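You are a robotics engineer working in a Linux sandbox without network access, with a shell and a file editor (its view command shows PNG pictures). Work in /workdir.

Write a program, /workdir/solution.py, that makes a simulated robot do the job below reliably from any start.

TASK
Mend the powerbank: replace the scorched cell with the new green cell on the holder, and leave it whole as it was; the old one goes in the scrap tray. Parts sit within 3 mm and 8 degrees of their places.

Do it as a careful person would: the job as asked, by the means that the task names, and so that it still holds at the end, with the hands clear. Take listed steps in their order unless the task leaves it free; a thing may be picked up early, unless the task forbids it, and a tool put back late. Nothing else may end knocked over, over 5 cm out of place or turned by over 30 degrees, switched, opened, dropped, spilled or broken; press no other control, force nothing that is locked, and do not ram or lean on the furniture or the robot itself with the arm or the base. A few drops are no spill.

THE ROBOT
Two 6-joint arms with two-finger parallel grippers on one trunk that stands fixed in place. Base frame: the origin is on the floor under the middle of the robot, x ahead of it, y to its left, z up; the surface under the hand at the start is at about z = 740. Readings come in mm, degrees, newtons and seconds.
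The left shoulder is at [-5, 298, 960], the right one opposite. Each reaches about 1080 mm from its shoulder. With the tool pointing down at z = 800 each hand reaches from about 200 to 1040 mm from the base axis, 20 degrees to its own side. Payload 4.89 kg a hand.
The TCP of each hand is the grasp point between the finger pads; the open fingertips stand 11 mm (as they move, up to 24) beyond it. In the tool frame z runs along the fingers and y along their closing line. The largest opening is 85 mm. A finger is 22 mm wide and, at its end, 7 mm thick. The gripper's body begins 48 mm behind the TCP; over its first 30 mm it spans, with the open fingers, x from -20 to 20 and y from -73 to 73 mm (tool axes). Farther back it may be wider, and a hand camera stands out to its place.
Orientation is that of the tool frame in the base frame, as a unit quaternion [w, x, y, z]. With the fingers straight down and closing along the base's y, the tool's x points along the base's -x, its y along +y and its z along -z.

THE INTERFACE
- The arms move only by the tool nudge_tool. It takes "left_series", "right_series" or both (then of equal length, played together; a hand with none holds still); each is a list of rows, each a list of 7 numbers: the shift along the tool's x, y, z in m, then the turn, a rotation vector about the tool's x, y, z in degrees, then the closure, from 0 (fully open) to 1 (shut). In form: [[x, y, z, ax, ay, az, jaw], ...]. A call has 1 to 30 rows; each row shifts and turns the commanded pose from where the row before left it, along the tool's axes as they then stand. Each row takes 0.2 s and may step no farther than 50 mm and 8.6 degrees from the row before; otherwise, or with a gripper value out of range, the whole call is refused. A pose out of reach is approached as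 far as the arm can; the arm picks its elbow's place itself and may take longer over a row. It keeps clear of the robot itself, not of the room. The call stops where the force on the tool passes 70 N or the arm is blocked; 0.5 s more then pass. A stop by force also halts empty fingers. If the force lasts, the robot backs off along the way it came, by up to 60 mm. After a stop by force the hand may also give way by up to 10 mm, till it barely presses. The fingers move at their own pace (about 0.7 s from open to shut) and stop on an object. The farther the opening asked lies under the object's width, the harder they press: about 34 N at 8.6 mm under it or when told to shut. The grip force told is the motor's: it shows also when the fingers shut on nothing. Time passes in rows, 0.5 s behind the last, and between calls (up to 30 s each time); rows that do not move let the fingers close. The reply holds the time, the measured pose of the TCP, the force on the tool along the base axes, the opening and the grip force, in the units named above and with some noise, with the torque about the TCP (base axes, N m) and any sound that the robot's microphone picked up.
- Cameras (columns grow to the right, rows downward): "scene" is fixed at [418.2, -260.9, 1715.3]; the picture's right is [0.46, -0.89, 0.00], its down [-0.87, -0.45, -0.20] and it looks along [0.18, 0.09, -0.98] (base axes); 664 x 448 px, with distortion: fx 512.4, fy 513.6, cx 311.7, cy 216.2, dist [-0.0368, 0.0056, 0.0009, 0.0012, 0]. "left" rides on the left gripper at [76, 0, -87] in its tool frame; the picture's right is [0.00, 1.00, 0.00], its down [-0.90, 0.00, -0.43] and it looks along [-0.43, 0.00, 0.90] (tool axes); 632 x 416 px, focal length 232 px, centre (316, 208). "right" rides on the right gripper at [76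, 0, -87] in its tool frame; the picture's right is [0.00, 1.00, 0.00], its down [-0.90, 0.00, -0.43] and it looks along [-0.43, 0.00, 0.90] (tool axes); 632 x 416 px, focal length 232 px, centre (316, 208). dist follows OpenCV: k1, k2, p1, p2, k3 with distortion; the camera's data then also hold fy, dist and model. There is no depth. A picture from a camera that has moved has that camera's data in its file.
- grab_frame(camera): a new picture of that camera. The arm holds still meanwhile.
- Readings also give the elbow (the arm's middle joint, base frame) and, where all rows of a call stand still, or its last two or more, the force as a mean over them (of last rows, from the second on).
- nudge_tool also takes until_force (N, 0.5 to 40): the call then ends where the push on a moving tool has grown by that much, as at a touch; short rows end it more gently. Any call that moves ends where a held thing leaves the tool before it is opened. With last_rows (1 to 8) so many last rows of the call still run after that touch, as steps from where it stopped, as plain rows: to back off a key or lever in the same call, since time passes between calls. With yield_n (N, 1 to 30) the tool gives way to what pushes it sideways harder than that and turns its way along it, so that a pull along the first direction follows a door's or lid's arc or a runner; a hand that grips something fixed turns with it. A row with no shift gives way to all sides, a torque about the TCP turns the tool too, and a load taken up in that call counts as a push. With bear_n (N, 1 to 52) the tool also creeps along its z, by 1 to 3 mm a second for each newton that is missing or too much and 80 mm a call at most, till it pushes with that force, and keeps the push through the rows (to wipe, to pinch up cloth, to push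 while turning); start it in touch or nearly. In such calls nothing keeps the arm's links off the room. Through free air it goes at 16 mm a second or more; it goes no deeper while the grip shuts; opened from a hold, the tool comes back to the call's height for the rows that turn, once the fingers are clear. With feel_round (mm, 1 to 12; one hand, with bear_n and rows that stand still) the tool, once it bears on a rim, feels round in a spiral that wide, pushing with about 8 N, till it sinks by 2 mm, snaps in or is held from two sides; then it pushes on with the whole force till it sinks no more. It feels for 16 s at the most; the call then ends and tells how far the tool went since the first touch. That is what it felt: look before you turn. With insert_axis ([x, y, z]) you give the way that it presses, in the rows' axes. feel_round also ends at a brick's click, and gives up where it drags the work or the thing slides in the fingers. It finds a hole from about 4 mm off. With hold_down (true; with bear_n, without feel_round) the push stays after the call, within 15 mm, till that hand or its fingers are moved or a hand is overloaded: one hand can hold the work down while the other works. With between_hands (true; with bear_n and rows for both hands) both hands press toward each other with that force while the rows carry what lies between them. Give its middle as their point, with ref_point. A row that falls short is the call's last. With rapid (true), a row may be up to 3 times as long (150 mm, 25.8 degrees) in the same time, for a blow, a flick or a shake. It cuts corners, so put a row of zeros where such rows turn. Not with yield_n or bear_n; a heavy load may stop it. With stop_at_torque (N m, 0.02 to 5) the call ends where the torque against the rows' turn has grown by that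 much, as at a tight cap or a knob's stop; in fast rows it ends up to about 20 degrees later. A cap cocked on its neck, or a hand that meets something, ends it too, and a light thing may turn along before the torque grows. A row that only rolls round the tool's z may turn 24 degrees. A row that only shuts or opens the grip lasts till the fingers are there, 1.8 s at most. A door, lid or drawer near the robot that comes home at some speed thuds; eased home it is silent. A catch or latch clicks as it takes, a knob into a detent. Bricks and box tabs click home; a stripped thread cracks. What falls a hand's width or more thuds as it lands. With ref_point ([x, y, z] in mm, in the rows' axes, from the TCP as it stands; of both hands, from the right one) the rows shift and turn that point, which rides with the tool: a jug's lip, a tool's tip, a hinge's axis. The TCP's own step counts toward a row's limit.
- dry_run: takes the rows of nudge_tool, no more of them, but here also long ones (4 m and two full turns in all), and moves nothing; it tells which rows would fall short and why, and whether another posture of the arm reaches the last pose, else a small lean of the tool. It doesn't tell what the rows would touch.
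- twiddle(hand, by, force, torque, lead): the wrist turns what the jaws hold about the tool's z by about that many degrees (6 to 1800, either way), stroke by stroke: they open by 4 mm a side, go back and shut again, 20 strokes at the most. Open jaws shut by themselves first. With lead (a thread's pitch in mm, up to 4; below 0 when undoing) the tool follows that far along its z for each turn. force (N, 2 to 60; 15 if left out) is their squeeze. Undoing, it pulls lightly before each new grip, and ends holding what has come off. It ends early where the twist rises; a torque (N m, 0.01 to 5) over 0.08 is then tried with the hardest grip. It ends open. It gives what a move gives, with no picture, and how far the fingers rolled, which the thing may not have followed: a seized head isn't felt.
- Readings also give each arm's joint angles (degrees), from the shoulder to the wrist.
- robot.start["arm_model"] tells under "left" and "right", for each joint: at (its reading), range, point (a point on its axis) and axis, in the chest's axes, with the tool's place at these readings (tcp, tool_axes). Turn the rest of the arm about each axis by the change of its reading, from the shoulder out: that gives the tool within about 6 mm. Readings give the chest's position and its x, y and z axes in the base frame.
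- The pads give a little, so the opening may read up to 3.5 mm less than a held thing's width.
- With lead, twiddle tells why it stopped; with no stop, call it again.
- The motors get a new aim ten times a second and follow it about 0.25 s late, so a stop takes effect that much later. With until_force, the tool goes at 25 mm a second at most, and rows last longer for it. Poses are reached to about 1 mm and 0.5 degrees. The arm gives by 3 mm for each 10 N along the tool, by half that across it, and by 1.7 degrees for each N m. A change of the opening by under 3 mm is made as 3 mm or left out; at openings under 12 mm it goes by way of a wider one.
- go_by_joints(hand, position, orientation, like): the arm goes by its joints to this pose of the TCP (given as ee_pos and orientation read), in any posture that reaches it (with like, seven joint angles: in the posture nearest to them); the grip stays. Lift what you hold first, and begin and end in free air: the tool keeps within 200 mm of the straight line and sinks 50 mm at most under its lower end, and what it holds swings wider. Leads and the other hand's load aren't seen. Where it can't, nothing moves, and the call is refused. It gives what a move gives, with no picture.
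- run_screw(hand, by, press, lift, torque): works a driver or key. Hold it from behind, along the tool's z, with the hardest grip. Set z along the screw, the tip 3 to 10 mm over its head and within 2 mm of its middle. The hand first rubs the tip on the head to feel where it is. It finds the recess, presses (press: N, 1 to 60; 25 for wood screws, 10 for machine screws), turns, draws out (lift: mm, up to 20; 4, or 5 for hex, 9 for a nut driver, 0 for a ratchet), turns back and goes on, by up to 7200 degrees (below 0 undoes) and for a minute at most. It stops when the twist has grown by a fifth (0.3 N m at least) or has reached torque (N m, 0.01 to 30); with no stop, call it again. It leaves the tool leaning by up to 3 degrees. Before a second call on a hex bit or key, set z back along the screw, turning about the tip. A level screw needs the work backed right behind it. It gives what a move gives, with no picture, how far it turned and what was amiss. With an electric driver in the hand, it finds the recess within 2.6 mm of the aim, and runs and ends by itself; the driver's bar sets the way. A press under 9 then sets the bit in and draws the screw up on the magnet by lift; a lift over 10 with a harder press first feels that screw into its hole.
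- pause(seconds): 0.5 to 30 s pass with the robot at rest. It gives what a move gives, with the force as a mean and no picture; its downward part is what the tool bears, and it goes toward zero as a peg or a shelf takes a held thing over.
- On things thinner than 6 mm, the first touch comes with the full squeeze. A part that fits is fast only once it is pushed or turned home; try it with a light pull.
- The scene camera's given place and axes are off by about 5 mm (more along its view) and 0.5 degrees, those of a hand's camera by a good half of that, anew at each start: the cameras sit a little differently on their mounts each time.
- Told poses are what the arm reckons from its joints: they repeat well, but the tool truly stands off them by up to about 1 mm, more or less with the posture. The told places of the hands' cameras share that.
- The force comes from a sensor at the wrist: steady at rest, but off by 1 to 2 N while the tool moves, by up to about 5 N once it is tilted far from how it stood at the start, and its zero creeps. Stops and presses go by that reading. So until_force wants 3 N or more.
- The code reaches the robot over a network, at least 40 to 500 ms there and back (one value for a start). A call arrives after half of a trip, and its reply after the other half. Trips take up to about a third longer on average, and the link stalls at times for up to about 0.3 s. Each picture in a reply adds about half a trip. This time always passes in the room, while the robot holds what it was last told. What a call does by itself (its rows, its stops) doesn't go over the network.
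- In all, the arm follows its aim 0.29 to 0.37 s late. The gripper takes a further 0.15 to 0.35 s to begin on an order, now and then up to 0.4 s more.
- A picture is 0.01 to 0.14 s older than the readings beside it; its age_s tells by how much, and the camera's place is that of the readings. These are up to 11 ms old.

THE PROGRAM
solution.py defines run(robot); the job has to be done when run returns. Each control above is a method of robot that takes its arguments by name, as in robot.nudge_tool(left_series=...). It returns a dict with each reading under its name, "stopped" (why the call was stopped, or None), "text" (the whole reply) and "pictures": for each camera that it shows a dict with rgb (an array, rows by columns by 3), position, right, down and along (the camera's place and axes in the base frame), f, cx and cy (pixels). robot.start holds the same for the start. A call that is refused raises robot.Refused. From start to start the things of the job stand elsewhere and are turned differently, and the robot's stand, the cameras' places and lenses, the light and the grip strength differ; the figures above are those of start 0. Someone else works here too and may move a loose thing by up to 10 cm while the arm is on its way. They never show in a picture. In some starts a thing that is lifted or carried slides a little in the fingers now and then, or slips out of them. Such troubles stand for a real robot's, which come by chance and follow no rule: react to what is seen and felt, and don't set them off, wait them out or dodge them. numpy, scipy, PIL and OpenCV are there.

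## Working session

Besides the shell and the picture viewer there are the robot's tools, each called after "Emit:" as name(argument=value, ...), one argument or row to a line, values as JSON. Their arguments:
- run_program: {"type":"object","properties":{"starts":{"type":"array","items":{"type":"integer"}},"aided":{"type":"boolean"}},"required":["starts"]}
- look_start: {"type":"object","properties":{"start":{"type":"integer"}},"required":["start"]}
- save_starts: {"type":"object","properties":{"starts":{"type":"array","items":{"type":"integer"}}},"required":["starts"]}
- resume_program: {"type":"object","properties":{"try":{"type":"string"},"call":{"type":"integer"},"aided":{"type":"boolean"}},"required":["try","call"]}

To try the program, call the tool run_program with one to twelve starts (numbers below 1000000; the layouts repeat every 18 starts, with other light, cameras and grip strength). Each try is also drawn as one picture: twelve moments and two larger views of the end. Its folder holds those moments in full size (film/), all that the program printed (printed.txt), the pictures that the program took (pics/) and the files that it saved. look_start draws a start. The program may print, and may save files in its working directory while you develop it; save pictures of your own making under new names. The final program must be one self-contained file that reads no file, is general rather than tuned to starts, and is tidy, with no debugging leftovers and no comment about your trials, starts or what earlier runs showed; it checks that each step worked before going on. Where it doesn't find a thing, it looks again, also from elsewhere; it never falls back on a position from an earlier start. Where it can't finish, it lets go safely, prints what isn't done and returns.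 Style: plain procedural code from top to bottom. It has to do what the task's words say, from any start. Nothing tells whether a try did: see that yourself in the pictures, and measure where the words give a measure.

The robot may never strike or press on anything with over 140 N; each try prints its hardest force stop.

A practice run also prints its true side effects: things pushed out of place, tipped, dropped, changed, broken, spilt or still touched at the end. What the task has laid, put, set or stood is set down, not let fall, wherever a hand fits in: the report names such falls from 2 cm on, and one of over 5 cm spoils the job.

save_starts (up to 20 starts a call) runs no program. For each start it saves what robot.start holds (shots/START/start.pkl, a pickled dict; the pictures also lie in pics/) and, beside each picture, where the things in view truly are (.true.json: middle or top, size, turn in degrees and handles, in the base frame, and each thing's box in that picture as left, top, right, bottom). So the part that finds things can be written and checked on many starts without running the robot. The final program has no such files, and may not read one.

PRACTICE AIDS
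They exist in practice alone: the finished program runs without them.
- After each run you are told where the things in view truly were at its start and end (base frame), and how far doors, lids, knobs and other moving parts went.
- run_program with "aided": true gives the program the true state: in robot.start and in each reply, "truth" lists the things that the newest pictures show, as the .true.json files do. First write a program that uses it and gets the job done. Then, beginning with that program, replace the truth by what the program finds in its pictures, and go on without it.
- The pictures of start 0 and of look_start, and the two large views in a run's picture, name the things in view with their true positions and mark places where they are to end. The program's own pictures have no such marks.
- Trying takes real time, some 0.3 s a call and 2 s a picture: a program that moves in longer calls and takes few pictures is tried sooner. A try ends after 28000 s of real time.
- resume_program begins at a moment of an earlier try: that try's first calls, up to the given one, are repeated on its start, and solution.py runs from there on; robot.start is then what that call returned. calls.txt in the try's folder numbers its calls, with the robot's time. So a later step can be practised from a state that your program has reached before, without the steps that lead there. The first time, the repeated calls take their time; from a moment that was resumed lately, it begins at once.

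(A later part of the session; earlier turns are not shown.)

```bash
cd /workdir && head -5 runs/025_start100/calls.txt && grep -n -i -E "snap|click|thud" runs/025_start100/calls.txt | head; cat runs/025_start100/pics/$(ls runs/025_start100/pics | grep left.json | tail -1) | head -c 600; for s in 100 101 102 107; do ls runs/025_start$s/pics | grep left.png | tail -8 | tr '\n' ' '; echo; done
```

```text
1 4.4 s nudge_tool
2 6.5 s nudge_tool
3 7.1 s grab_frame
4 10.5 s nudge_tool
5 11.0 s grab_frame
{"position": [792.7, 5.1, 875.0], "right": [-0.7038, -0.7104, -0.0007], "down": [-0.6176, 0.6123, -0.4936], "along": [0.351, -0.347, -0.8697], "f": 232.2, "cx": 316.0, "cy": 208.0, "age_s": 0.05}166_left.png 170_left.png 187_left.png 190_left.png 202_left.png 221_left.png 224_left.png 236_left.png 
142_left.png 145_left.png 165_left.png 168_left.png 180_left.png 197_left.png 200_left.png 215_left.png 
206_left.png 209_left.png 225_left.png 228_left.png 240_left.png 258_left.png 261_left.png 274_left.png 
360_left.png 363_left.png 379_left.png 382_left.png 393_left.png 411_left.png 414_left.png 427_left.png 
```

```bash
cd /workdir && cat > inner.py <<'E'
import sys,glob,cv2,numpy as np
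run=sys.argv[1]
tiles=[]
for d in sorted(glob.glob(f'runs/{run}_start*')):
    L=sorted(glob.glob(d+'/pics/*_left.png'))
    n=int(L[-4].split('/')[-1][:3])
    im=cv2.imread(f'{d}/pics/{n-1:03d}_right.png')
    t=cv2.resize(im[60:300,226:406],None,fx=1.45,fy=1.45,interpolation=cv2.INTER_CUBIC)
    cv2.putText(t,d.split('start')[1],(4,18),0,0.6,(0,255,255),2)
    tiles.append(t)
while len(tiles)%6: tiles.append(tiles[0]*0)
cv2.imwrite('view/a.png',np.vstack([np.hstack(tiles[i:i+6]) for i in range(0,len(tiles),6)]))
E
python3 inner.py 025
```

```text
(no output)
```

View /workdir/view/a.png

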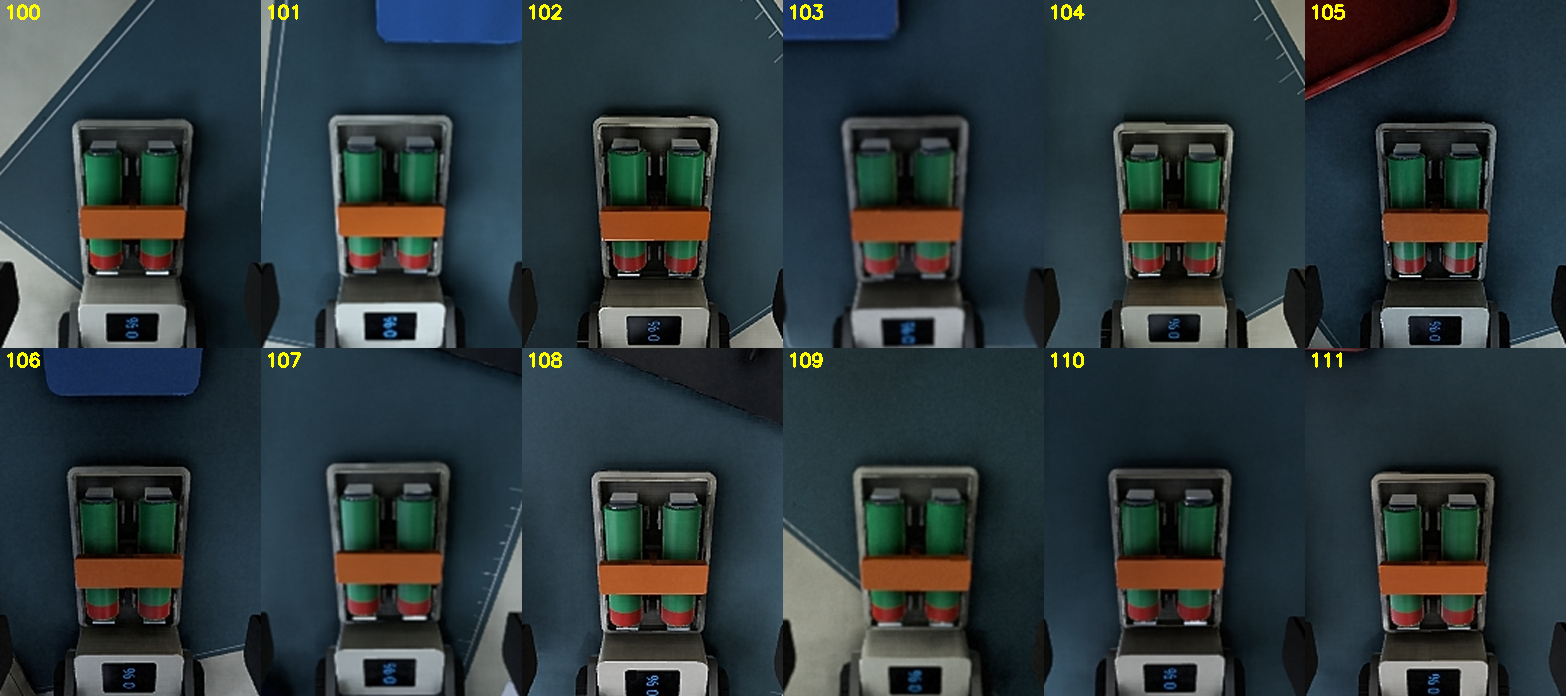

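```bash
cd /workdir && cat lg.sh; grep -n -i -E "old cell|snap|click" runs/024_start49/printed.txt | cut -c1-200 | head -30
```

```text
#!/bin/sh
# lg.sh run start [from] [to] [truthname]
f=/workdir/runs/$(printf %03d $1)_start$2/log.txt
awk -v a=${3:-0} -v b=${4:-99999} '{ if (match($0,/^ *#[0-9]+/)) { s=substr($0,RSTART,RLENGTH); gsub(/[ #]/,"",s); n=s+0 } if (n>=a && n<=b) print }' $f | python3 -c "
import sys,re
k='$5'
for l in sys.stdin:
    l=l.strip()
    m=re.match(r'(#\d+ pic \w+)(.*)',l)
    if m:
        if not k: continue
        l=m[1]+''.join(x for x in m[2].split(';') if re.search(k,x))
    if l.startswith(('state','> hold_bank','= locate','> in_hand','> sits','> still','= choose_grip')): continue
    l=re.sub(r'\] \[\(.*?\)\] ->','] ->',l); l=re.sub(r'cell \[\(.*?\)\] ->','cell ->',l); l=re.sub(r'stopped in row \d+ \(\w+ hand\): ','',l).replace('-0.0','0').replace('.0 ',' ').replace(', ',' ')
    print(re.sub(r'^(#\d+) [\d.]+',r'\1',l)[:200])
"
```

Emit:
run_program(
  starts=[112,113,114,115,116,117,2001,2002,2003,2004,2005,2006],
)

```text
start 112: the program ran to its end; ended at 503 s after 330 calls; force stops 0; side effects: none; picture: runs/026_start112/film.png
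truly, at the start (base frame, mm): powerbank middle [788.0, -145.0, 755.0], turned -128.0 degrees; green cell middle [626.0, -451.0, 749.0], turned -79.0 degrees; powerbank lid middle [777.0, -158.0, 758.0], turned -128.0 degrees; scrap tray top [808.0, -380.0, 743.0], turned 104.0 degrees; black charger box middle [655.0, 140.0, 753.0], turned -96.0 degrees; brown mailer right inner wall middle [665.0, 241.0, 741.0], turned to 0.0 degrees (shut 90.0, open 0.0); holder middle [611.0, -277.0, 747.0], turned -85.0 degrees; brown mailer right wall top middle [665.0, 275.0, 741.0], turned to 0.0 degrees (shut 90.0, open 0.0); orange cable box middle [775.0, 140.0, 749.0], turned -96.0 degrees; brown mailer right front ear middle [576.0, 319.0, 741.0], turned to -0.0 degrees (shut 90.0, open 0.0); brown mailer right outer wall middle [665.0, 310.0, 741.0], turned to -0.0 degrees (shut 90.0, open 0.0); brown mailer right back ear middle [754.0, 319.0, 741.0], turned to -0.0 degrees (shut 90.0, open 0.0); brown mailer front wall middle [575.0, 440.0, 741.0], turned to 0.0 degrees (shut 90.0, open 0.0); scrap tray middle [808.0, -380.0, 754.0], turned -76.0 degrees; brown mailer middle [665.0, 440.0, 741.0], turned -90.0 degrees
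truly, at the end (base frame, mm): powerbank middle [803.0, -153.0, 755.0], turned -108.0 degrees; green cell middle [626.0, -451.0, 749.0], turned -79.0 degrees; powerbank lid middle [795.0, -177.0, 759.0], turned -108.0 degrees; scrap tray top [808.0, -380.0, 743.0], turned 104.0 degrees; scrap tray middle [808.0, -380.0, 754.0], turned -76.0 degrees; holder middle [611.0, -277.0, 747.0], turned -85.0 degrees; powerbank leaflet middle [1050.0, -259.0, 873.0], turned -97.0 degrees; brown mailer right front ear middle [576.0, 319.0, 741.0], turned to -0.0 degrees (shut 90.0, open 0.0); brown mailer right outer wall middle [665.0, 310.0, 741.0], turned to -0.0 degrees (shut 90.0, open 0.0); orange cable box middle [775.0, 140.0, 749.0], turned -96.0 degrees; brown mailer front wall middle [575.0, 440.0, 741.0], turned to 0.0 degrees (shut 90.0, open 0.0); brown mailer middle [665.0, 440.0, 741.0], turned -90.0 degrees
truly, parts that move: brown mailer right inner wall turns from 90 (shut) to 0 (open) degrees: 0 at the start, 0 to 0 on the way, 0 at the end; brown mailer right wall top turns from 90 (shut) to 0 (open) degrees: 0 at the start, 0 to 0 on the way, 0 at the end; brown mailer right front ear turns from 90 (shut) to 0 (open) degrees: -0 at the start, -0 to -0 on the way, -0 at the end; brown mailer right outer wall turns from 90 (shut) to 0 (open) degrees: -0 at the start, -0 to -0 on the way, -0 at the end; brown mailer right back ear turns from 90 (shut) to 0 (open) degrees: -0 at the start, -0 to -0 on the way, -0 at the end; brown mailer front wall turns from 90 (shut) to 0 (open) degrees: 0 at the start, 0 to 0 on the way, 0 at the end; brown mailer left front ear turns from 90 (shut) to 0 (open) degrees: -0 at the start, -0 to -0 on the way, -0 at the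 end; brown mailer right lid wing turns from 90 (shut) to 0 (open) degrees: 0 at the start, 0 to 0 on the way, 0 at the end
Trying again: the bank is nowhere to be seen.
Trying again: the bank is nowhere to be seen.
Trying again: the bank does not lie in the left hand as it should.
Trying again: the bank does not lie in the left hand as it should.
Trying again: the bank does not lie in the left hand as it should.
Trying again: the bank does not lie in the left hand as it should.
Trying again: the bank does not lie in the left hand as it should.
Trying again: the bank does not lie in the left hand as it should.
Trying again: the bank does not lie in the left hand as it should.
Stopped: the bank does not lie in the left hand as it should. Not done: take off the lid; take out the clamp; find the scorched cell; lay the scorched cell in the scrap tray; put in the new cell; check the other cell; press the clamp home; press the lid home; leave the powerbank where it lay.

start 113: the program ran to its end; ended at 280 s after 188 calls; force stops 0; side effects: none; picture: runs/026_start113/film.png
truly, at the start (base frame, mm): powerbank middle [536.0, -156.0, 755.0], turned -76.0 degrees; green cell middle [455.0, -339.0, 749.0], turned -91.0 degrees; powerbank lid middle [540.0, -172.0, 758.0], turned -76.0 degrees; scrap tray top [716.0, -111.0, 743.0], turned -43.0 degrees; orange cable box middle [675.0, 140.0, 749.0], turned -96.0 degrees; black charger box middle [555.0, 140.0, 753.0], turned -96.0 degrees; scrap tray middle [716.0, -111.0, 754.0], turned 137.0 degrees; brown mailer right inner wall middle [565.0, 241.0, 741.0], turned to 0.0 degrees (shut 90.0, open 0.0); brown mailer right wall top middle [565.0, 275.0, 741.0], turned to 0.0 degrees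 (shut 90.0, open 0.0); brown mailer right back ear middle [654.0, 319.0, 741.0], turned to -0.0 degrees (shut 90.0, open 0.0); brown mailer right outer wall middle [565.0, 310.0, 741.0], turned to -0.0 degrees (shut 90.0, open 0.0); brown mailer right lid wing middle [745.0, 330.0, 741.0], turned to 0.0 degrees (shut 90.0, open 0.0); holder middle [641.0, -371.0, 747.0], turned -60.0 degrees; brown mailer right front ear middle [476.0, 319.0, 741.0], turned to -0.0 degrees (shut 90.0, open 0.0); powerbank leaflet middle [959.0, -138.0, 873.0], turned -88.0 degrees
truly, at the end (base frame, mm): powerbank middle [536.0, -156.0, 755.0], turned -76.0 degrees; powerbank lid middle [540.0, -173.0, 758.0], turned -76.0 degrees; scorched cell middle [715.0, -112.0, 753.0], turned -88.0 degrees; scrap tray top [716.0, -111.0, 743.0], turned -43.0 degrees; scrap tray middle [716.0, -111.0, 754.0], turned 137.0 degrees; holder middle [641.0, -371.0, 747.0], turned -60.0 degrees; brown mailer right front ear middle [476.0, 319.0, 741.0], turned to -0.0 degrees (shut 90.0, open 0.0); brown mailer right inner wall middle [565.0, 241.0, 741.0], turned to 0.0 degrees (shut 90.0, open 0.0); black charger box middle [555.0, 140.0, 753.0], turned -96.0 degrees; brown mailer right wall top middle [565.0, 275.0, 741.0], turned to 0.0 degrees (shut 90.0, open 0.0); brown mailer right outer wall middle [565.0, 310.0, 741.0], turned to -0.0 degrees (shut 90.0, open 0.0); brown mailer right back ear middle [654.0, 319.0, 741.0], turned to -0.0 degrees (shut 90.0, open 0.0); brown mailer front wall middle [475.0, 440.0, 741.0], turned to 0.0 degrees (shut 90.0, open 0.0); orange cable box middle [675.0, 140.0, 749.0], turned -96.0 degrees; brown mailer middle [565.0, 440.0, 741.0], turned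 -90.0 degrees; brown mailer back wall middle [656.0, 440.0, 741.0], turned to -0.0 degrees (shut 90.0, open 0.0)
truly, parts that move: brown mailer right inner wall turns from 90 (shut) to 0 (open) degrees: 0 at the start, 0 to 0 on the way, 0 at the end; brown mailer right wall top turns from 90 (shut) to 0 (open) degrees: 0 at the start, 0 to 0 on the way, 0 at the end; brown mailer right back ear turns from 90 (shut) to 0 (open) degrees: -0 at the start, -0 to -0 on the way, -0 at the end; brown mailer right outer wall turns from 90 (shut) to 0 (open) degrees: -0 at the start, -0 to -0 on the way, -0 at the end; brown mailer right lid wing turns from 90 (shut) to 0 (open) degrees: 0 at the start, 0 to 0 on the way, 0 at the end; brown mailer right front ear turns from 90 (shut) to 0 (open) degrees: -0 at the start, -0 to -0 on the way, -0 at the end; brown mailer front wall turns from 90 (shut) to 0 (open) degrees: 0 at the start, 0 to 0 on the way, 0 at the end; brown mailer back wall turns from 90 (shut) to 0 (open) degrees: -0 at the start, -0 to -0 on the way, -0 at the end
The powerbank is mended.

start 114: the program ran to its end; ended at 275 s after 189 calls; force stops 0; side effects: none; picture: runs/026_start114/film.png
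truly, at the start (base frame, mm): powerbank middle [774.0, -103.0, 755.0], turned -71.0 degrees; green cell middle [635.0, -294.0, 749.0], turned 102.0 degrees; powerbank lid middle [779.0, -119.0, 758.0], turned -71.0 degrees; scrap tray top [843.0, -276.0, 743.0], turned 13.0 degrees; black charger box middle [705.0, 140.0, 753.0], turned -96.0 degrees; holder middle [803.0, -429.0, 747.0], turned -86.0 degrees; scrap tray middle [843.0, -276.0, 754.0], turned -167.0 degrees; brown mailer right inner wall middle [715.0, 241.0, 741.0], turned to 0.0 degrees (shut 90.0, open 0.0); brown mailer right front ear middle [626.0, 319.0, 741.0], turned to -0.0 degrees (shut 90.0, open 0.0); brown mailer right wall top middle [715.0, 275.0, 741.0], turned to 0.0 degrees (shut 90.0, open 0.0); orange cable box middle [825.0, 140.0, 749.0], turned -96.0 degrees; brown mailer right outer wall middle [715.0, 310.0, 741.0], turned to -0.0 degrees (shut 90.0, open 0.0)
truly, at the end (base frame, mm): powerbank middle [775.0, -103.0, 755.0], turned -71.0 degrees; powerbank lid middle [781.0, -120.0, 758.0], turned -71.0 degrees; scorched cell middle [844.0, -277.0, 753.0], turned -77.0 degrees; scrap tray top [843.0, -276.0, 743.0], turned 13.0 degrees; scrap tray middle [843.0, -276.0, 754.0], turned -167.0 degrees; powerbank leaflet middle [1052.0, -179.0, 873.0], turned -89.0 degrees; orange cable box middle [825.0, 140.0, 749.0], turned -96.0 degrees; black charger box middle [705.0, 140.0, 753.0], turned -96.0 degrees; holder middle [803.0, -429.0, 747.0], turned -86.0 degrees
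truly, parts that move: brown mailer right inner wall turns from 90 (shut) to 0 (open) degrees: 0 at the start, 0 to 0 on the way, 0 at the end; brown mailer right front ear turns from 90 (shut) to 0 (open) degrees: -0 at the start, -0 to -0 on the way, -0 at the end; brown mailer right wall top turns from 90 (shut) to 0 (open) degrees: 0 at the start, 0 to 0 on the way, 0 at the end; brown mailer right outer wall turns from 90 (shut) to 0 (open) degrees: -0 at the start, -0 to -0 on the way, -0 at the end; brown mailer front wall turns from 90 (shut) to 0 (open) degrees: 0 at the start, 0 to 0 on the way, 0 at the end; brown mailer right back ear turns from 90 (shut) to 0 (open) degrees: -0 at the start, -0 to -0 on the way, -0 at the end; brown mailer left front ear turns from 90 (shut) to 0 (open) degrees: -0 at the start, -0 to -0 on the way, -0 at the end; brown mailer right lid wing turns from 90 (shut) to 0 (open) degrees: 0 at the start, 0 to 0 on the way, 0 at the end
The powerbank is mended.

start 115: the program ran to its end; ended at 342 s after 221 calls; force stops 0; side effects: none; picture: runs/026_start115/film.png
truly, at the start (base frame, mm): powerbank middle [576.0, -111.0, 755.0], turned -157.0 degrees; green cell middle [417.0, -186.0, 749.0], turned -98.0 degrees; powerbank lid middle [560.0, -118.0, 758.0], turned -157.0 degrees; scrap tray top [663.0, -375.0, 743.0], turned 99.0 degrees; holder middle [473.0, -365.0, 747.0], turned -72.0 degrees; black charger box middle [505.0, 140.0, 753.0], turned -96.0 degrees; orange cable box middle [625.0, 140.0, 749.0], turned -96.0 degrees; scrap tray middle [663.0, -375.0, 754.0], turned -81.0 degrees; brown mailer right inner wall middle [515.0, 241.0, 741.0], turned to 0.0 degrees (shut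 90.0, open 0.0); brown mailer right wall top middle [515.0, 275.0, 741.0], turned to 0.0 degrees (shut 90.0, open 0.0); brown mailer right outer wall middle [515.0, 310.0, 741.0], turned to -0.0 degrees (shut 90.0, open 0.0); brown mailer right back ear middle [604.0, 319.0, 741.0], turned to -0.0 degrees (shut 90.0, open 0.0); brown mailer right front ear middle [426.0, 319.0, 741.0], turned to -0.0 degrees (shut 90.0, open 0.0); brown mailer right lid wing middle [695.0, 330.0, 741.0], turned to 0.0 degrees (shut 90.0, open 0.0); powerbank leaflet middle [852.0, -180.0, 873.0], turned -87.0 degrees
truly, at the end (base frame, mm): powerbank middle [576.0, -111.0, 755.0], turned -157.0 degrees; powerbank lid middle [560.0, -118.0, 758.0], turned -157.0 degrees; scorched cell middle [660.0, -373.0, 753.0], turned -126.0 degrees; scrap tray top [663.0, -375.0, 743.0], turned 99.0 degrees; brown mailer right inner wall middle [515.0, 241.0, 741.0], turned to 0.0 degrees (shut 90.0, open 0.0); black charger box middle [505.0, 140.0, 753.0], turned -96.0 degrees; brown mailer right wall top middle [515.0, 275.0, 741.0], turned to 0.0 degrees (shut 90.0, open 0.0); powerbank leaflet middle [852.0, -180.0, 873.0], turned -87.0 degrees; brown mailer right outer wall middle [515.0, 310.0, 741.0], turned to -0.0 degrees (shut 90.0, open 0.0); brown mailer right front ear middle [426.0, 319.0, 741.0], turned to -0.0 degrees (shut 90.0, open 0.0); scrap tray middle [663.0, -375.0, 754.0], turned -81.0 degrees; holder middle [473.0, -365.0, 747.0], turned -72.0 degrees; brown mailer right back ear middle [604.0, 319.0, 741.0], turned to -0.0 degrees (shut 90.0, open 0.0); orange cable box middle [625.0, 140.0, 749.0], turned -96.0 degrees; brown mailer front wall middle [425.0,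 440.0, 741.0], turned to 0.0 degrees (shut 90.0, open 0.0); brown mailer middle [515.0, 440.0, 741.0], turned -90.0 degrees
truly, parts that move: brown mailer right inner wall turns from 90 (shut) to 0 (open) degrees: 0 at the start, 0 to 0 on the way, 0 at the end; brown mailer right wall top turns from 90 (shut) to 0 (open) degrees: 0 at the start, 0 to 0 on the way, 0 at the end; brown mailer right outer wall turns from 90 (shut) to 0 (open) degrees: -0 at the start, -0 to -0 on the way, -0 at the end; brown mailer right back ear turns from 90 (shut) to 0 (open) degrees: -0 at the start, -0 to -0 on the way, -0 at the end; brown mailer right front ear turns from 90 (shut) to 0 (open) degrees: -0 at the start, -0 to -0 on the way, -0 at the end; brown mailer right lid wing turns from 90 (shut) to 0 (open) degrees: 0 at the start, 0 to 0 on the way, 0 at the end; brown mailer front wall turns from 90 (shut) to 0 (open) degrees: 0 at the start, 0 to 0 on the way, 0 at the end
The powerbank is mended.

start 116: the program ran to its end; ended at 386 s after 224 calls; force stops 0; side effects: none; picture: runs/026_start116/film.png
truly, at the start (base frame, mm): powerbank middle [804.0, -224.0, 755.0], turned -117.0 degrees; green cell middle [624.0, -153.0, 749.0], turned -81.0 degrees; powerbank lid middle [796.0, -239.0, 758.0], turned -117.0 degrees; scrap tray top [789.0, -406.0, 743.0], turned 77.0 degrees; black charger box middle [655.0, 90.0, 753.0], turned -96.0 degrees; holder middle [596.0, -401.0, 747.0], turned -67.0 degrees; brown mailer right inner wall middle [665.0, 191.0, 741.0], turned to 0.0 degrees (shut 90.0, open 0.0); brown mailer right wall top middle [665.0, 225.0, 741.0], turned to 0.0 degrees (shut 90.0, open 0.0); brown mailer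 right front ear middle [576.0, 269.0, 741.0], turned to -0.0 degrees (shut 90.0, open 0.0); orange cable box middle [775.0, 90.0, 749.0], turned -96.0 degrees; brown mailer right outer wall middle [665.0, 260.0, 741.0], turned to -0.0 degrees (shut 90.0, open 0.0); scrap tray middle [789.0, -406.0, 754.0], turned -103.0 degrees; brown mailer right back ear middle [754.0, 269.0, 741.0], turned to -0.0 degrees (shut 90.0, open 0.0)
truly, at the end (base frame, mm): powerbank middle [804.0, -223.0, 755.0], turned -117.0 degrees; powerbank lid middle [796.0, -238.0, 758.0], turned -117.0 degrees; scorched cell middle [792.0, -407.0, 753.0], turned -103.0 degrees; scrap tray top [789.0, -406.0, 743.0], turned 77.0 degrees; scrap tray middle [789.0, -406.0, 754.0], turned -103.0 degrees; powerbank leaflet middle [1025.0, -171.0, 873.0], turned -76.0 degrees; holder middle [596.0, -401.0, 747.0], turned -67.0 degrees; brown mailer right inner wall middle [665.0, 191.0, 741.0], turned to 0.0 degrees (shut 90.0, open 0.0); black charger box middle [655.0, 90.0, 753.0], turned -96.0 degrees; brown mailer middle [665.0, 390.0, 741.0], turned -90.0 degrees; orange cable box middle [775.0, 90.0, 749.0], turned -96.0 degrees
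truly, parts that move: brown mailer right inner wall turns from 90 (shut) to 0 (open) degrees: 0 at the start, 0 to 0 on the way, 0 at the end; brown mailer right wall top turns from 90 (shut) to 0 (open) degrees: 0 at the start, 0 to 0 on the way, 0 at the end; brown mailer right front ear turns from 90 (shut) to 0 (open) degrees: -0 at the start, -0 to -0 on the way, -0 at the end; brown mailer right outer wall turns from 90 (shut) to 0 (open) degrees: -0 at the start, -0 to -0 on the way, -0 at the end; brown mailer right back ear turns from 90 (shut) to 0 (open) degrees: -0 at the start, -0 to -0 on the way, -0 at the end; brown mailer front wall turns from 90 (shut) to 0 (open) degrees: 0 at the start, 0 to 0 on the way, 0 at the end; brown mailer left front ear turns from 90 (shut) to 0 (open) degrees: -0 at the start, -0 to -0 on the way, -0 at the end; brown mailer back wall turns from 90 (shut) to 0 (open) degrees: -0 at the start, -0 to -0 on the way, -0 at the end
The powerbank is mended.

start 117: the program ran to its end; ended at 345 s after 226 calls; force stops 0; side effects: none; picture: runs/026_start117/film.png
truly, at the start (base frame, mm): powerbank middle [604.0, -125.0, 755.0], turned -91.0 degrees; green cell middle [747.0, -172.0, 749.0], turned 15.0 degrees; powerbank lid middle [604.0, -142.0, 758.0], turned -91.0 degrees; scrap tray top [763.0, -364.0, 743.0], turned 89.0 degrees; black charger box middle [605.0, 140.0, 753.0], turned -96.0 degrees; brown mailer right inner wall middle [615.0, 241.0, 741.0], turned to 0.0 degrees (shut 90.0, open 0.0); holder middle [584.0, -366.0, 747.0], turned -111.0 degrees; brown mailer right wall top middle [615.0, 275.0, 741.0], turned to 0.0 degrees (shut 90.0, open 0.0); orange cable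 box middle [725.0, 140.0, 749.0], turned -96.0 degrees; brown mailer right front ear middle [526.0, 319.0, 741.0], turned to -0.0 degrees (shut 90.0, open 0.0); brown mailer right outer wall middle [615.0, 310.0, 741.0], turned to -0.0 degrees (shut 90.0, open 0.0); brown mailer right back ear middle [704.0, 319.0, 741.0], turned to -0.0 degrees (shut 90.0, open 0.0); brown mailer front wall middle [525.0, 440.0, 741.0], turned to 0.0 degrees (shut 90.0, open 0.0); brown mailer right lid wing middle [795.0, 330.0, 741.0], turned to 0.0 degrees (shut 90.0, open 0.0); brown mailer middle [615.0, 440.0, 741.0], turned -90.0 degrees
truly, at the end (base frame, mm): powerbank middle [604.0, -126.0, 755.0], turned -91.0 degrees; powerbank lid middle [604.0, -143.0, 758.0], turned -91.0 degrees; scorched cell middle [764.0, -364.0, 753.0], turned -91.0 degrees; scrap tray top [763.0, -364.0, 743.0], turned 89.0 degrees; holder middle [584.0, -366.0, 747.0], turned -111.0 degrees; brown mailer right front ear middle [526.0, 319.0, 741.0], turned to -0.0 degrees (shut 90.0, open 0.0); black charger box middle [605.0, 140.0, 753.0], turned -96.0 degrees; scrap tray middle [763.0, -364.0, 754.0], turned -91.0 degrees; brown mailer right inner wall middle [615.0, 241.0, 741.0], turned to 0.0 degrees (shut 90.0, open 0.0); brown mailer right wall top middle [615.0, 275.0, 741.0], turned to 0.0 degrees (shut 90.0, open 0.0); brown mailer right outer wall middle [615.0, 310.0, 741.0], turned to -0.0 degrees (shut 90.0, open 0.0); brown mailer front wall middle [525.0, 440.0, 741.0], turned to 0.0 degrees (shut 90.0, open 0.0); orange cable box middle [725.0, 140.0, 749.0], turned -96.0 degrees; brown mailer right back ear middle [704.0, 319.0, 741.0], turned to -0.0 degrees (shut 90.0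, open 0.0); brown mailer middle [615.0, 440.0, 741.0], turned -90.0 degrees; powerbank leaflet middle [987.0, -167.0, 873.0], turned -97.0 degrees
truly, parts that move: brown mailer right inner wall turns from 90 (shut) to 0 (open) degrees: 0 at the start, 0 to 0 on the way, 0 at the end; brown mailer right wall top turns from 90 (shut) to 0 (open) degrees: 0 at the start, 0 to 0 on the way, 0 at the end; brown mailer right front ear turns from 90 (shut) to 0 (open) degrees: -0 at the start, -0 to -0 on the way, -0 at the end; brown mailer right outer wall turns from 90 (shut) to 0 (open) degrees: -0 at the start, -0 to -0 on the way, -0 at the end; brown mailer right back ear turns from 90 (shut) to 0 (open) degrees: -0 at the start, -0 to -0 on the way, -0 at the end; brown mailer front wall turns from 90 (shut) to 0 (open) degrees: 0 at the start, 0 to 0 on the way, 0 at the end; brown mailer right lid wing turns from 90 (shut) to 0 (open) degrees: 0 at the start, 0 to 0 on the way, 0 at the end; brown mailer back wall turns from 90 (shut) to 0 (open) degrees: -0 at the start, -0 to -0 on the way, -0 at the end
Trying again: the lid slipped out of the fingers.
The powerbank is mended.

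start 2001: the program ran to its end; ended at 265 s after 187 calls; force stops 0; side effects: none; picture: runs/026_start2001/film.png
truly, at the start (base frame, mm): powerbank middle [608.0, -210.0, 755.0], turned -91.0 degrees; green cell middle [509.0, -304.0, 749.0], turned -107.0 degrees; powerbank lid middle [608.0, -227.0, 758.0], turned -91.0 degrees; scrap tray top [679.0, -388.0, 743.0], turned 86.0 degrees; black charger box middle [555.0, 40.0, 753.0], turned -96.0 degrees; brown mailer right inner wall middle [565.0, 141.0, 741.0], turned to 0.0 degrees (shut 90.0, open 0.0); orange cable box middle [675.0, 40.0, 749.0], turned -96.0 degrees; holder middle [501.0, -424.0, 747.0], turned -118.0 degrees; brown mailer right wall top middle [565.0, 175.0, 741.0], turned to 0.0 degrees (shut 90.0, open 0.0); brown mailer right outer wall middle [565.0, 210.0, 741.0], turned to -0.0 degrees (shut 90.0, open 0.0); brown mailer right front ear middle [476.0, 219.0, 741.0], turned to -0.0 degrees (shut 90.0, open 0.0); brown mailer right back ear middle [654.0, 219.0, 741.0], turned to -0.0 degrees (shut 90.0, open 0.0); scrap tray middle [679.0, -388.0, 754.0], turned -94.0 degrees; brown mailer right lid wing middle [745.0, 230.0, 741.0], turned to 0.0 degrees (shut 90.0, open 0.0); brown mailer middle [565.0, 340.0, 741.0], turned -90.0 degrees; brown mailer front wall middle [475.0, 340.0, 741.0], turned to 0.0 degrees (shut 90.0, open 0.0)
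truly, at the end (base frame, mm): powerbank middle [610.0, -211.0, 755.0], turned -92.0 degrees; powerbank lid middle [610.0, -228.0, 758.0], turned -92.0 degrees; scorched cell middle [679.0, -390.0, 753.0], turned -93.0 degrees; scrap tray top [679.0, -388.0, 743.0], turned 86.0 degrees; scrap tray middle [679.0, -388.0, 754.0], turned -94.0 degrees; holder middle [501.0, -424.0, 747.0], turned -118.0 degrees; black charger box middle [555.0, 40.0, 753.0], turned -96.0 degrees; powerbank leaflet middle [942.0, -288.0, 873.0], turned -96.0 degrees; orange cable box middle [675.0, 40.0, 749.0], turned -96.0 degrees
truly, parts that move: brown mailer right inner wall turns from 90 (shut) to 0 (open) degrees: 0 at the start, 0 to 0 on the way, 0 at the end; brown mailer right wall top turns from 90 (shut) to 0 (open) degrees: 0 at the start, 0 to 0 on the way, 0 at the end; brown mailer right outer wall turns from 90 (shut) to 0 (open) degrees: -0 at the start, -0 to -0 on the way, -0 at the end; brown mailer right front ear turns from 90 (shut) to 0 (open) degrees: -0 at the start, -0 to -0 on the way, -0 at the end; brown mailer right back ear turns from 90 (shut) to 0 (open) degrees: -0 at the start, -0 to -0 on the way, -0 at the end; brown mailer right lid wing turns from 90 (shut) to 0 (open) degrees: 0 at the start, 0 to 0 on the way, 0 at the end; brown mailer front wall turns from 90 (shut) to 0 (open) degrees: 0 at the start, 0 to 0 on the way, 0 at the end; brown mailer back wall turns from 90 (shut) to 0 (open) degrees: -0 at the start, -0 to -0 on the way, -0 at the end
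The powerbank is mended.

start 2002: the program ran to its end; ended at 435 s after 242 calls; force stops 0; side effects: none; picture: runs/026_start2002/film.png
truly, at the start (base frame, mm): powerbank middle [788.0, -145.0, 755.0], turned -128.0 degrees; green cell middle [626.0, -451.0, 749.0], turned -79.0 degrees; powerbank lid middle [777.0, -158.0, 758.0], turned -128.0 degrees; scrap tray top [808.0, -380.0, 743.0], turned 104.0 degrees; holder middle [611.0, -277.0, 747.0], turned -85.0 degrees; black charger box middle [655.0, 140.0, 753.0], turned -96.0 degrees; brown mailer right inner wall middle [665.0, 241.0, 741.0], turned to 0.0 degrees (shut 90.0, open 0.0); brown mailer right wall top middle [665.0, 275.0, 741.0], turned to 0.0 degrees (shut 90.0, open 0.0); orange cable box middle [775.0, 140.0, 749.0], turned -96.0 degrees; brown mailer right front ear middle [576.0, 319.0, 741.0], turned to -0.0 degrees (shut 90.0, open 0.0); brown mailer right outer wall middle [665.0, 310.0, 741.0], turned to -0.0 degrees (shut 90.0, open 0.0); scrap tray middle [808.0, -380.0, 754.0], turned -76.0 degrees
truly, at the end (base frame, mm): powerbank middle [787.0, -144.0, 755.0], turned -128.0 degrees; powerbank lid middle [777.0, -158.0, 758.0], turned -128.0 degrees; scorched cell middle [802.0, -378.0, 753.0], turned -121.0 degrees; scrap tray top [808.0, -380.0, 743.0], turned 104.0 degrees; scrap tray middle [808.0, -380.0, 754.0], turned -76.0 degrees; powerbank leaflet middle [1050.0, -259.0, 873.0], turned -97.0 degrees; holder middle [611.0, -277.0, 747.0], turned -85.0 degrees; orange cable box middle [775.0, 140.0, 749.0], turned -96.0 degrees
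truly, parts that move: brown mailer right inner wall turns from 90 (shut) to 0 (open) degrees: 0 at the start, 0 to 0 on the way, 0 at the end; brown mailer right wall top turns from 90 (shut) to 0 (open) degrees: 0 at the start, 0 to 0 on the way, 0 at the end; brown mailer right front ear turns from 90 (shut) to 0 (open) degrees: -0 at the start, -0 to -0 on the way, -0 at the end; brown mailer right outer wall turns from 90 (shut) to 0 (open) degrees: -0 at the start, -0 to -0 on the way, -0 at the end; brown mailer front wall turns from 90 (shut) to 0 (open) degrees: 0 at the start, 0 to 0 on the way, 0 at the end; brown mailer right back ear turns from 90 (shut) to 0 (open) degrees: -0 at the start, -0 to -0 on the way, -0 at the end; brown mailer left front ear turns from 90 (shut) to 0 (open) degrees: -0 at the start, -0 to -0 on the way, -0 at the end; brown mailer back wall turns from 90 (shut) to 0 (open) degrees: -0 at the start, -0 to -0 on the way, -0 at the end
The powerbank is mended.

start 2003: the program ran to its end; ended at 327 s after 187 calls; force stops 0; side effects: none; picture: runs/026_start2003/film.png
truly, at the start (base frame, mm): powerbank middle [536.0, -155.0, 755.0], turned -76.0 degrees; green cell middle [455.0, -339.0, 749.0], turned -91.0 degrees; powerbank lid middle [540.0, -172.0, 758.0], turned -76.0 degrees; scrap tray top [716.0, -111.0, 743.0], turned -43.0 degrees; black charger box middle [555.0, 140.0, 753.0], turned -96.0 degrees; orange cable box middle [675.0, 140.0, 749.0], turned -96.0 degrees; holder middle [641.0, -371.0, 747.0], turned -60.0 degrees; brown mailer right inner wall middle [565.0, 241.0, 741.0], turned to 0.0 degrees (shut 90.0, open 0.0); brown mailer right wall top middle [565.0,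 275.0, 741.0], turned to 0.0 degrees (shut 90.0, open 0.0); brown mailer right outer wall middle [565.0, 310.0, 741.0], turned to -0.0 degrees (shut 90.0, open 0.0); brown mailer right back ear middle [654.0, 319.0, 741.0], turned to -0.0 degrees (shut 90.0, open 0.0); scrap tray middle [716.0, -111.0, 754.0], turned 137.0 degrees; brown mailer right front ear middle [476.0, 319.0, 741.0], turned to -0.0 degrees (shut 90.0, open 0.0); brown mailer right lid wing middle [745.0, 330.0, 741.0], turned to 0.0 degrees (shut 90.0, open 0.0)
truly, at the end (base frame, mm): powerbank middle [536.0, -156.0, 755.0], turned -76.0 degrees; powerbank lid middle [540.0, -172.0, 758.0], turned -76.0 degrees; scorched cell middle [716.0, -112.0, 753.0], turned -88.0 degrees; scrap tray top [716.0, -111.0, 743.0], turned -43.0 degrees; scrap tray middle [716.0, -111.0, 754.0], turned 137.0 degrees; holder middle [641.0, -371.0, 747.0], turned -60.0 degrees; brown mailer right front ear middle [476.0, 319.0, 741.0], turned to -0.0 degrees (shut 90.0, open 0.0); brown mailer right inner wall middle [565.0, 241.0, 741.0], turned to 0.0 degrees (shut 90.0, open 0.0); black charger box middle [555.0, 140.0, 753.0], turned -96.0 degrees; brown mailer right wall top middle [565.0, 275.0, 741.0], turned to 0.0 degrees (shut 90.0, open 0.0); brown mailer right outer wall middle [565.0, 310.0, 741.0], turned to -0.0 degrees (shut 90.0, open 0.0); brown mailer right back ear middle [654.0, 319.0, 741.0], turned to -0.0 degrees (shut 90.0, open 0.0); brown mailer front wall middle [475.0, 440.0, 741.0], turned to 0.0 degrees (shut 90.0, open 0.0); orange cable box middle [675.0, 140.0, 749.0], turned -96.0 degrees; brown mailer middle [565.0, 440.0, 741.0], turned -90.0 degrees; brown mailer back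 wall middle [656.0, 440.0, 741.0], turned to -0.0 degrees (shut 90.0, open 0.0)
truly, parts that move: brown mailer right inner wall turns from 90 (shut) to 0 (open) degrees: 0 at the start, 0 to 0 on the way, 0 at the end; brown mailer right wall top turns from 90 (shut) to 0 (open) degrees: 0 at the start, 0 to 0 on the way, 0 at the end; brown mailer right outer wall turns from 90 (shut) to 0 (open) degrees: -0 at the start, -0 to -0 on the way, -0 at the end; brown mailer right back ear turns from 90 (shut) to 0 (open) degrees: -0 at the start, -0 to -0 on the way, -0 at the end; brown mailer right front ear turns from 90 (shut) to 0 (open) degrees: -0 at the start, -0 to -0 on the way, -0 at the end; brown mailer right lid wing turns from 90 (shut) to 0 (open) degrees: 0 at the start, 0 to 0 on the way, 0 at the end; brown mailer front wall turns from 90 (shut) to 0 (open) degrees: 0 at the start, 0 to 0 on the way, 0 at the end; brown mailer back wall turns from 90 (shut) to 0 (open) degrees: -0 at the start, -0 to -0 on the way, -0 at the end
The powerbank is mended.

start 2004: the program ran to its end; ended at 672 s after 461 calls; force stops 0; side effects: none; picture: runs/026_start2004/film.png
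truly, at the start (base frame, mm): powerbank middle [774.0, -103.0, 755.0], turned -71.0 degrees; green cell middle [635.0, -294.0, 749.0], turned 102.0 degrees; powerbank lid middle [779.0, -119.0, 758.0], turned -71.0 degrees; scrap tray top [843.0, -277.0, 743.0], turned 13.0 degrees; black charger box middle [705.0, 140.0, 753.0], turned -96.0 degrees; brown mailer right inner wall middle [715.0, 241.0, 741.0], turned to 0.0 degrees (shut 90.0, open 0.0); brown mailer right wall top middle [715.0, 275.0, 741.0], turned to 0.0 degrees (shut 90.0, open 0.0); brown mailer right front ear middle [626.0, 319.0, 741.0], turned to -0.0 degrees (shut 90.0, open 0.0); brown mailer right outer wall middle [715.0, 310.0, 741.0], turned to -0.0 degrees (shut 90.0, open 0.0); orange cable box middle [825.0, 140.0, 749.0], turned -96.0 degrees; brown mailer right back ear middle [804.0, 319.0, 741.0], turned to -0.0 degrees (shut 90.0, open 0.0); brown mailer front wall middle [625.0, 440.0, 741.0], turned to 0.0 degrees (shut 90.0, open 0.0); brown mailer middle [715.0, 440.0, 741.0], turned -90.0 degrees; brown mailer right lid wing middle [895.0, 330.0, 741.0], turned to 0.0 degrees (shut 90.0, open 0.0); brown mailer back wall middle [806.0, 440.0, 741.0], turned to -0.0 degrees (shut 90.0, open 0.0); brown mailer lid middle [894.0, 440.0, 741.0], turned to -0.0 degrees (shut 90.0, open 0.0)
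truly, at the end (base frame, mm): powerbank middle [773.0, -104.0, 755.0], turned -72.0 degrees; powerbank lid middle [778.0, -120.0, 758.0], turned -71.0 degrees; scorched cell middle [842.0, -278.0, 753.0], turned -78.0 degrees; scrap tray top [843.0, -277.0, 743.0], turned 13.0 degrees; scrap tray middle [843.0, -277.0, 754.0], turned -167.0 degrees; powerbank leaflet middle [1052.0, -180.0, 873.0], turned -90.0 degrees; brown mailer right front ear middle [626.0, 319.0, 741.0], turned to -0.0 degrees (shut 90.0, open 0.0); orange cable box middle [825.0, 140.0, 749.0], turned -96.0 degrees; black charger box middle [705.0, 140.0, 753.0], turned -96.0 degrees; holder middle [803.0, -429.0, 747.0], turned -86.0 degrees; brown mailer right inner wall middle [715.0, 241.0, 741.0], turned to 0.0 degrees (shut 90.0, open 0.0); brown mailer right wall top middle [715.0, 275.0, 741.0], turned to 0.0 degrees (shut 90.0, open 0.0); brown mailer right outer wall middle [715.0, 310.0, 741.0], turned to -0.0 degrees (shut 90.0, open 0.0); brown mailer front wall middle [625.0, 440.0, 741.0], turned to 0.0 degrees (shut 90.0, open 0.0); brown mailer middle [715.0, 440.0, 741.0], turned -90.0 degrees; brown mailer right back ear middle [804.0, 319.0, 741.0], turned to -0.0 degrees (shut 90.0, open 0.0)
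truly, parts that move: brown mailer right inner wall turns from 90 (shut) to 0 (open) degrees: 0 at the start, 0 to 0 on the way, 0 at the end; brown mailer right wall top turns from 90 (shut) to 0 (open) degrees: 0 at the start, 0 to 0 on the way, 0 at the end; brown mailer right front ear turns from 90 (shut) to 0 (open) degrees: -0 at the start, -0 to -0 on the way, -0 at the end; brown mailer right outer wall turns from 90 (shut) to 0 (open) degrees: -0 at the start, -0 to -0 on the way, -0 at the end; brown mailer right back ear turns from 90 (shut) to 0 (open) degrees: -0 at the start, -0 to -0 on the way, -0 at the end; brown mailer front wall turns from 90 (shut) to 0 (open) degrees: 0 at the start, 0 to 0 on the way, 0 at the end; brown mailer right lid wing turns from 90 (shut) to 0 (open) degrees: 0 at the start, 0 to 0 on the way, 0 at the end; brown mailer back wall turns from 90 (shut) to 0 (open) degrees: -0 at the start, -0 to -0 on the way, -0 at the end
Trying again: the old cell slipped out of the fingers.
Trying again: the clamp is not home in its seat.
Trying again: the clamp is not home in its seat.
Trying again: the clamp is not home in its seat.
Trying again: the clamp is not home in its seat.
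Trying again: the clamp is not home in its seat.
Trying again: the clamp is not home in its seat.
Trying again: the clamp is not home in its seat.
The powerbank is mended.

start 2005: the program ran to its end; ended at 369 s after 221 calls; force stops 0; side effects: none; picture: runs/026_start2005/film.png
truly, at the start (base frame, mm): powerbank middle [576.0, -111.0, 755.0], turned -157.0 degrees; green cell middle [417.0, -186.0, 749.0], turned -98.0 degrees; powerbank lid middle [560.0, -118.0, 758.0], turned -157.0 degrees; scrap tray top [663.0, -376.0, 743.0], turned 99.0 degrees; scrap tray middle [663.0, -376.0, 754.0], turned -81.0 degrees; black charger box middle [505.0, 140.0, 753.0], turned -96.0 degrees; holder middle [473.0, -365.0, 747.0], turned -72.0 degrees; orange cable box middle [625.0, 140.0, 749.0], turned -96.0 degrees; brown mailer right inner wall middle [515.0, 241.0, 741.0], turned to 0.0 degrees (shut 90.0, open 0.0); brown mailer right wall top middle [515.0, 275.0, 741.0], turned to 0.0 degrees (shut 90.0, open 0.0); brown mailer right outer wall middle [515.0, 310.0, 741.0], turned to -0.0 degrees (shut 90.0, open 0.0); brown mailer right back ear middle [604.0, 319.0, 741.0], turned to -0.0 degrees (shut 90.0, open 0.0); brown mailer right front ear middle [426.0, 319.0, 741.0], turned to -0.0 degrees (shut 90.0, open 0.0); powerbank leaflet middle [852.0, -181.0, 873.0], turned -87.0 degrees; brown mailer right lid wing middle [695.0, 330.0, 741.0], turned to 0.0 degrees (shut 90.0, open 0.0)
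truly, at the end (base frame, mm): powerbank middle [575.0, -110.0, 755.0], turned -157.0 degrees; powerbank lid middle [560.0, -117.0, 758.0], turned -157.0 degrees; scorched cell middle [660.0, -375.0, 753.0], turned -126.0 degrees; scrap tray top [663.0, -376.0, 743.0], turned 99.0 degrees; brown mailer right inner wall middle [515.0, 241.0, 741.0], turned to 0.0 degrees (shut 90.0, open 0.0); black charger box middle [505.0, 140.0, 753.0], turned -96.0 degrees; brown mailer right wall top middle [515.0, 275.0, 741.0], turned to 0.0 degrees (shut 90.0, open 0.0); powerbank leaflet middle [852.0, -181.0, 873.0], turned -87.0 degrees; brown mailer right outer wall middle [515.0, 310.0, 741.0], turned to -0.0 degrees (shut 90.0, open 0.0); scrap tray middle [663.0, -376.0, 754.0], turned -81.0 degrees; holder middle [473.0, -365.0, 747.0], turned -72.0 degrees; brown mailer right back ear middle [604.0, 319.0, 741.0], turned to -0.0 degrees (shut 90.0, open 0.0); orange cable box middle [625.0, 140.0, 749.0], turned -96.0 degrees; brown mailer middle [515.0, 440.0, 741.0], turned -90.0 degrees; brown mailer right lid wing middle [695.0, 330.0, 741.0], turned to 0.0 degrees (shut 90.0, open 0.0); brown mailer back wall middle [606.0, 440.0, 741.0], turned to -0.0 degrees (shut 90.0, open 0.0)
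truly, parts that move: brown mailer right inner wall turns from 90 (shut) to 0 (open) degrees: 0 at the start, 0 to 0 on the way, 0 at the end; brown mailer right wall top turns from 90 (shut) to 0 (open) degrees: 0 at the start, 0 to 0 on the way, 0 at the end; brown mailer right outer wall turns from 90 (shut) to 0 (open) degrees: -0 at the start, -0 to -0 on the way, -0 at the end; brown mailer right back ear turns from 90 (shut) to 0 (open) degrees: -0 at the start, -0 to -0 on the way, -0 at the end; brown mailer right front ear turns from 90 (shut) to 0 (open) degrees: -0 at the start, -0 to -0 on the way, -0 at the end; brown mailer right lid wing turns from 90 (shut) to 0 (open) degrees: 0 at the start, 0 to 0 on the way, 0 at the end; brown mailer front wall turns from 90 (shut) to 0 (open) degrees: 0 at the start, 0 to 0 on the way, 0 at the end; brown mailer back wall turns from 90 (shut) to 0 (open) degrees: -0 at the start, -0 to -0 on the way, -0 at the end
The powerbank is mended.

start 2006: the program ran to its end; ended at 397 s after 226 calls; force stops 0; side effects: none; picture: runs/026_start2006/film.png
truly, at the start (base frame, mm): powerbank middle [804.0, -223.0, 755.0], turned -117.0 degrees; green cell middle [624.0, -152.0, 749.0], turned -81.0 degrees; powerbank lid middle [796.0, -238.0, 758.0], turned -117.0 degrees; scrap tray top [789.0, -405.0, 743.0], turned 77.0 degrees; holder middle [596.0, -401.0, 747.0], turned -67.0 degrees; scrap tray middle [789.0, -405.0, 754.0], turned -103.0 degrees; black charger box middle [655.0, 90.0, 753.0], turned -96.0 degrees; brown mailer right inner wall middle [665.0, 191.0, 741.0], turned to 0.0 degrees (shut 90.0, open 0.0); orange cable box middle [775.0, 90.0, 749.0], turned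 -96.0 degrees; brown mailer right wall top middle [665.0, 225.0, 741.0], turned to 0.0 degrees (shut 90.0, open 0.0); brown mailer right front ear middle [576.0, 269.0, 741.0], turned to -0.0 degrees (shut 90.0, open 0.0); brown mailer right outer wall middle [665.0, 260.0, 741.0], turned to -0.0 degrees (shut 90.0, open 0.0)
truly, at the end (base frame, mm): powerbank middle [803.0, -223.0, 755.0], turned -118.0 degrees; powerbank lid middle [795.0, -238.0, 758.0], turned -118.0 degrees; scorched cell middle [787.0, -406.0, 753.0], turned -103.0 degrees; scrap tray top [789.0, -405.0, 743.0], turned 77.0 degrees; scrap tray middle [789.0, -405.0, 754.0], turned -103.0 degrees; powerbank leaflet middle [1026.0, -171.0, 873.0], turned -76.0 degrees; brown mailer right front ear middle [576.0, 269.0, 741.0], turned to -0.0 degrees (shut 90.0, open 0.0); holder middle [596.0, -401.0, 747.0], turned -67.0 degrees; brown mailer front wall middle [575.0, 390.0, 741.0], turned to 0.0 degrees (shut 90.0, open 0.0); brown mailer right wall top middle [665.0, 225.0, 741.0], turned to 0.0 degrees (shut 90.0, open 0.0); brown mailer right outer wall middle [665.0, 260.0, 741.0], turned to -0.0 degrees (shut 90.0, open 0.0); brown mailer right inner wall middle [665.0, 191.0, 741.0], turned to 0.0 degrees (shut 90.0, open 0.0); black charger box middle [655.0, 90.0, 753.0], turned -96.0 degrees; brown mailer middle [665.0, 390.0, 741.0], turned -90.0 degrees; orange cable box middle [775.0, 90.0, 749.0], turned -96.0 degrees; brown mailer right back ear middle [754.0, 269.0, 741.0], turned to -0.0 degrees (shut 90.0, open 0.0)
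truly, parts that move: brown mailer right inner wall turns from 90 (shut) to 0 (open) degrees: 0 at the start, 0 to 0 on the way, 0 at the end; brown mailer right wall top turns from 90 (shut) to 0 (open) degrees: 0 at the start, 0 to 0 on the way, 0 at the end; brown mailer right front ear turns from 90 (shut) to 0 (open) degrees: -0 at the start, -0 to -0 on the way, -0 at the end; brown mailer right outer wall turns from 90 (shut) to 0 (open) degrees: -0 at the start, -0 to -0 on the way, -0 at the end; brown mailer front wall turns from 90 (shut) to 0 (open) degrees: 0 at the start, 0 to 0 on the way, 0 at the end; brown mailer right back ear turns from 90 (shut) to 0 (open) degrees: -0 at the start, -0 to -0 on the way, -0 at the end; brown mailer left front ear turns from 90 (shut) to 0 (open) degrees: -0 at the start, -0 to -0 on the way, -0 at the end; brown mailer back wall turns from 90 (shut) to 0 (open) degrees: -0 at the start, -0 to -0 on the way, -0 at the end
The powerbank is mended.
```

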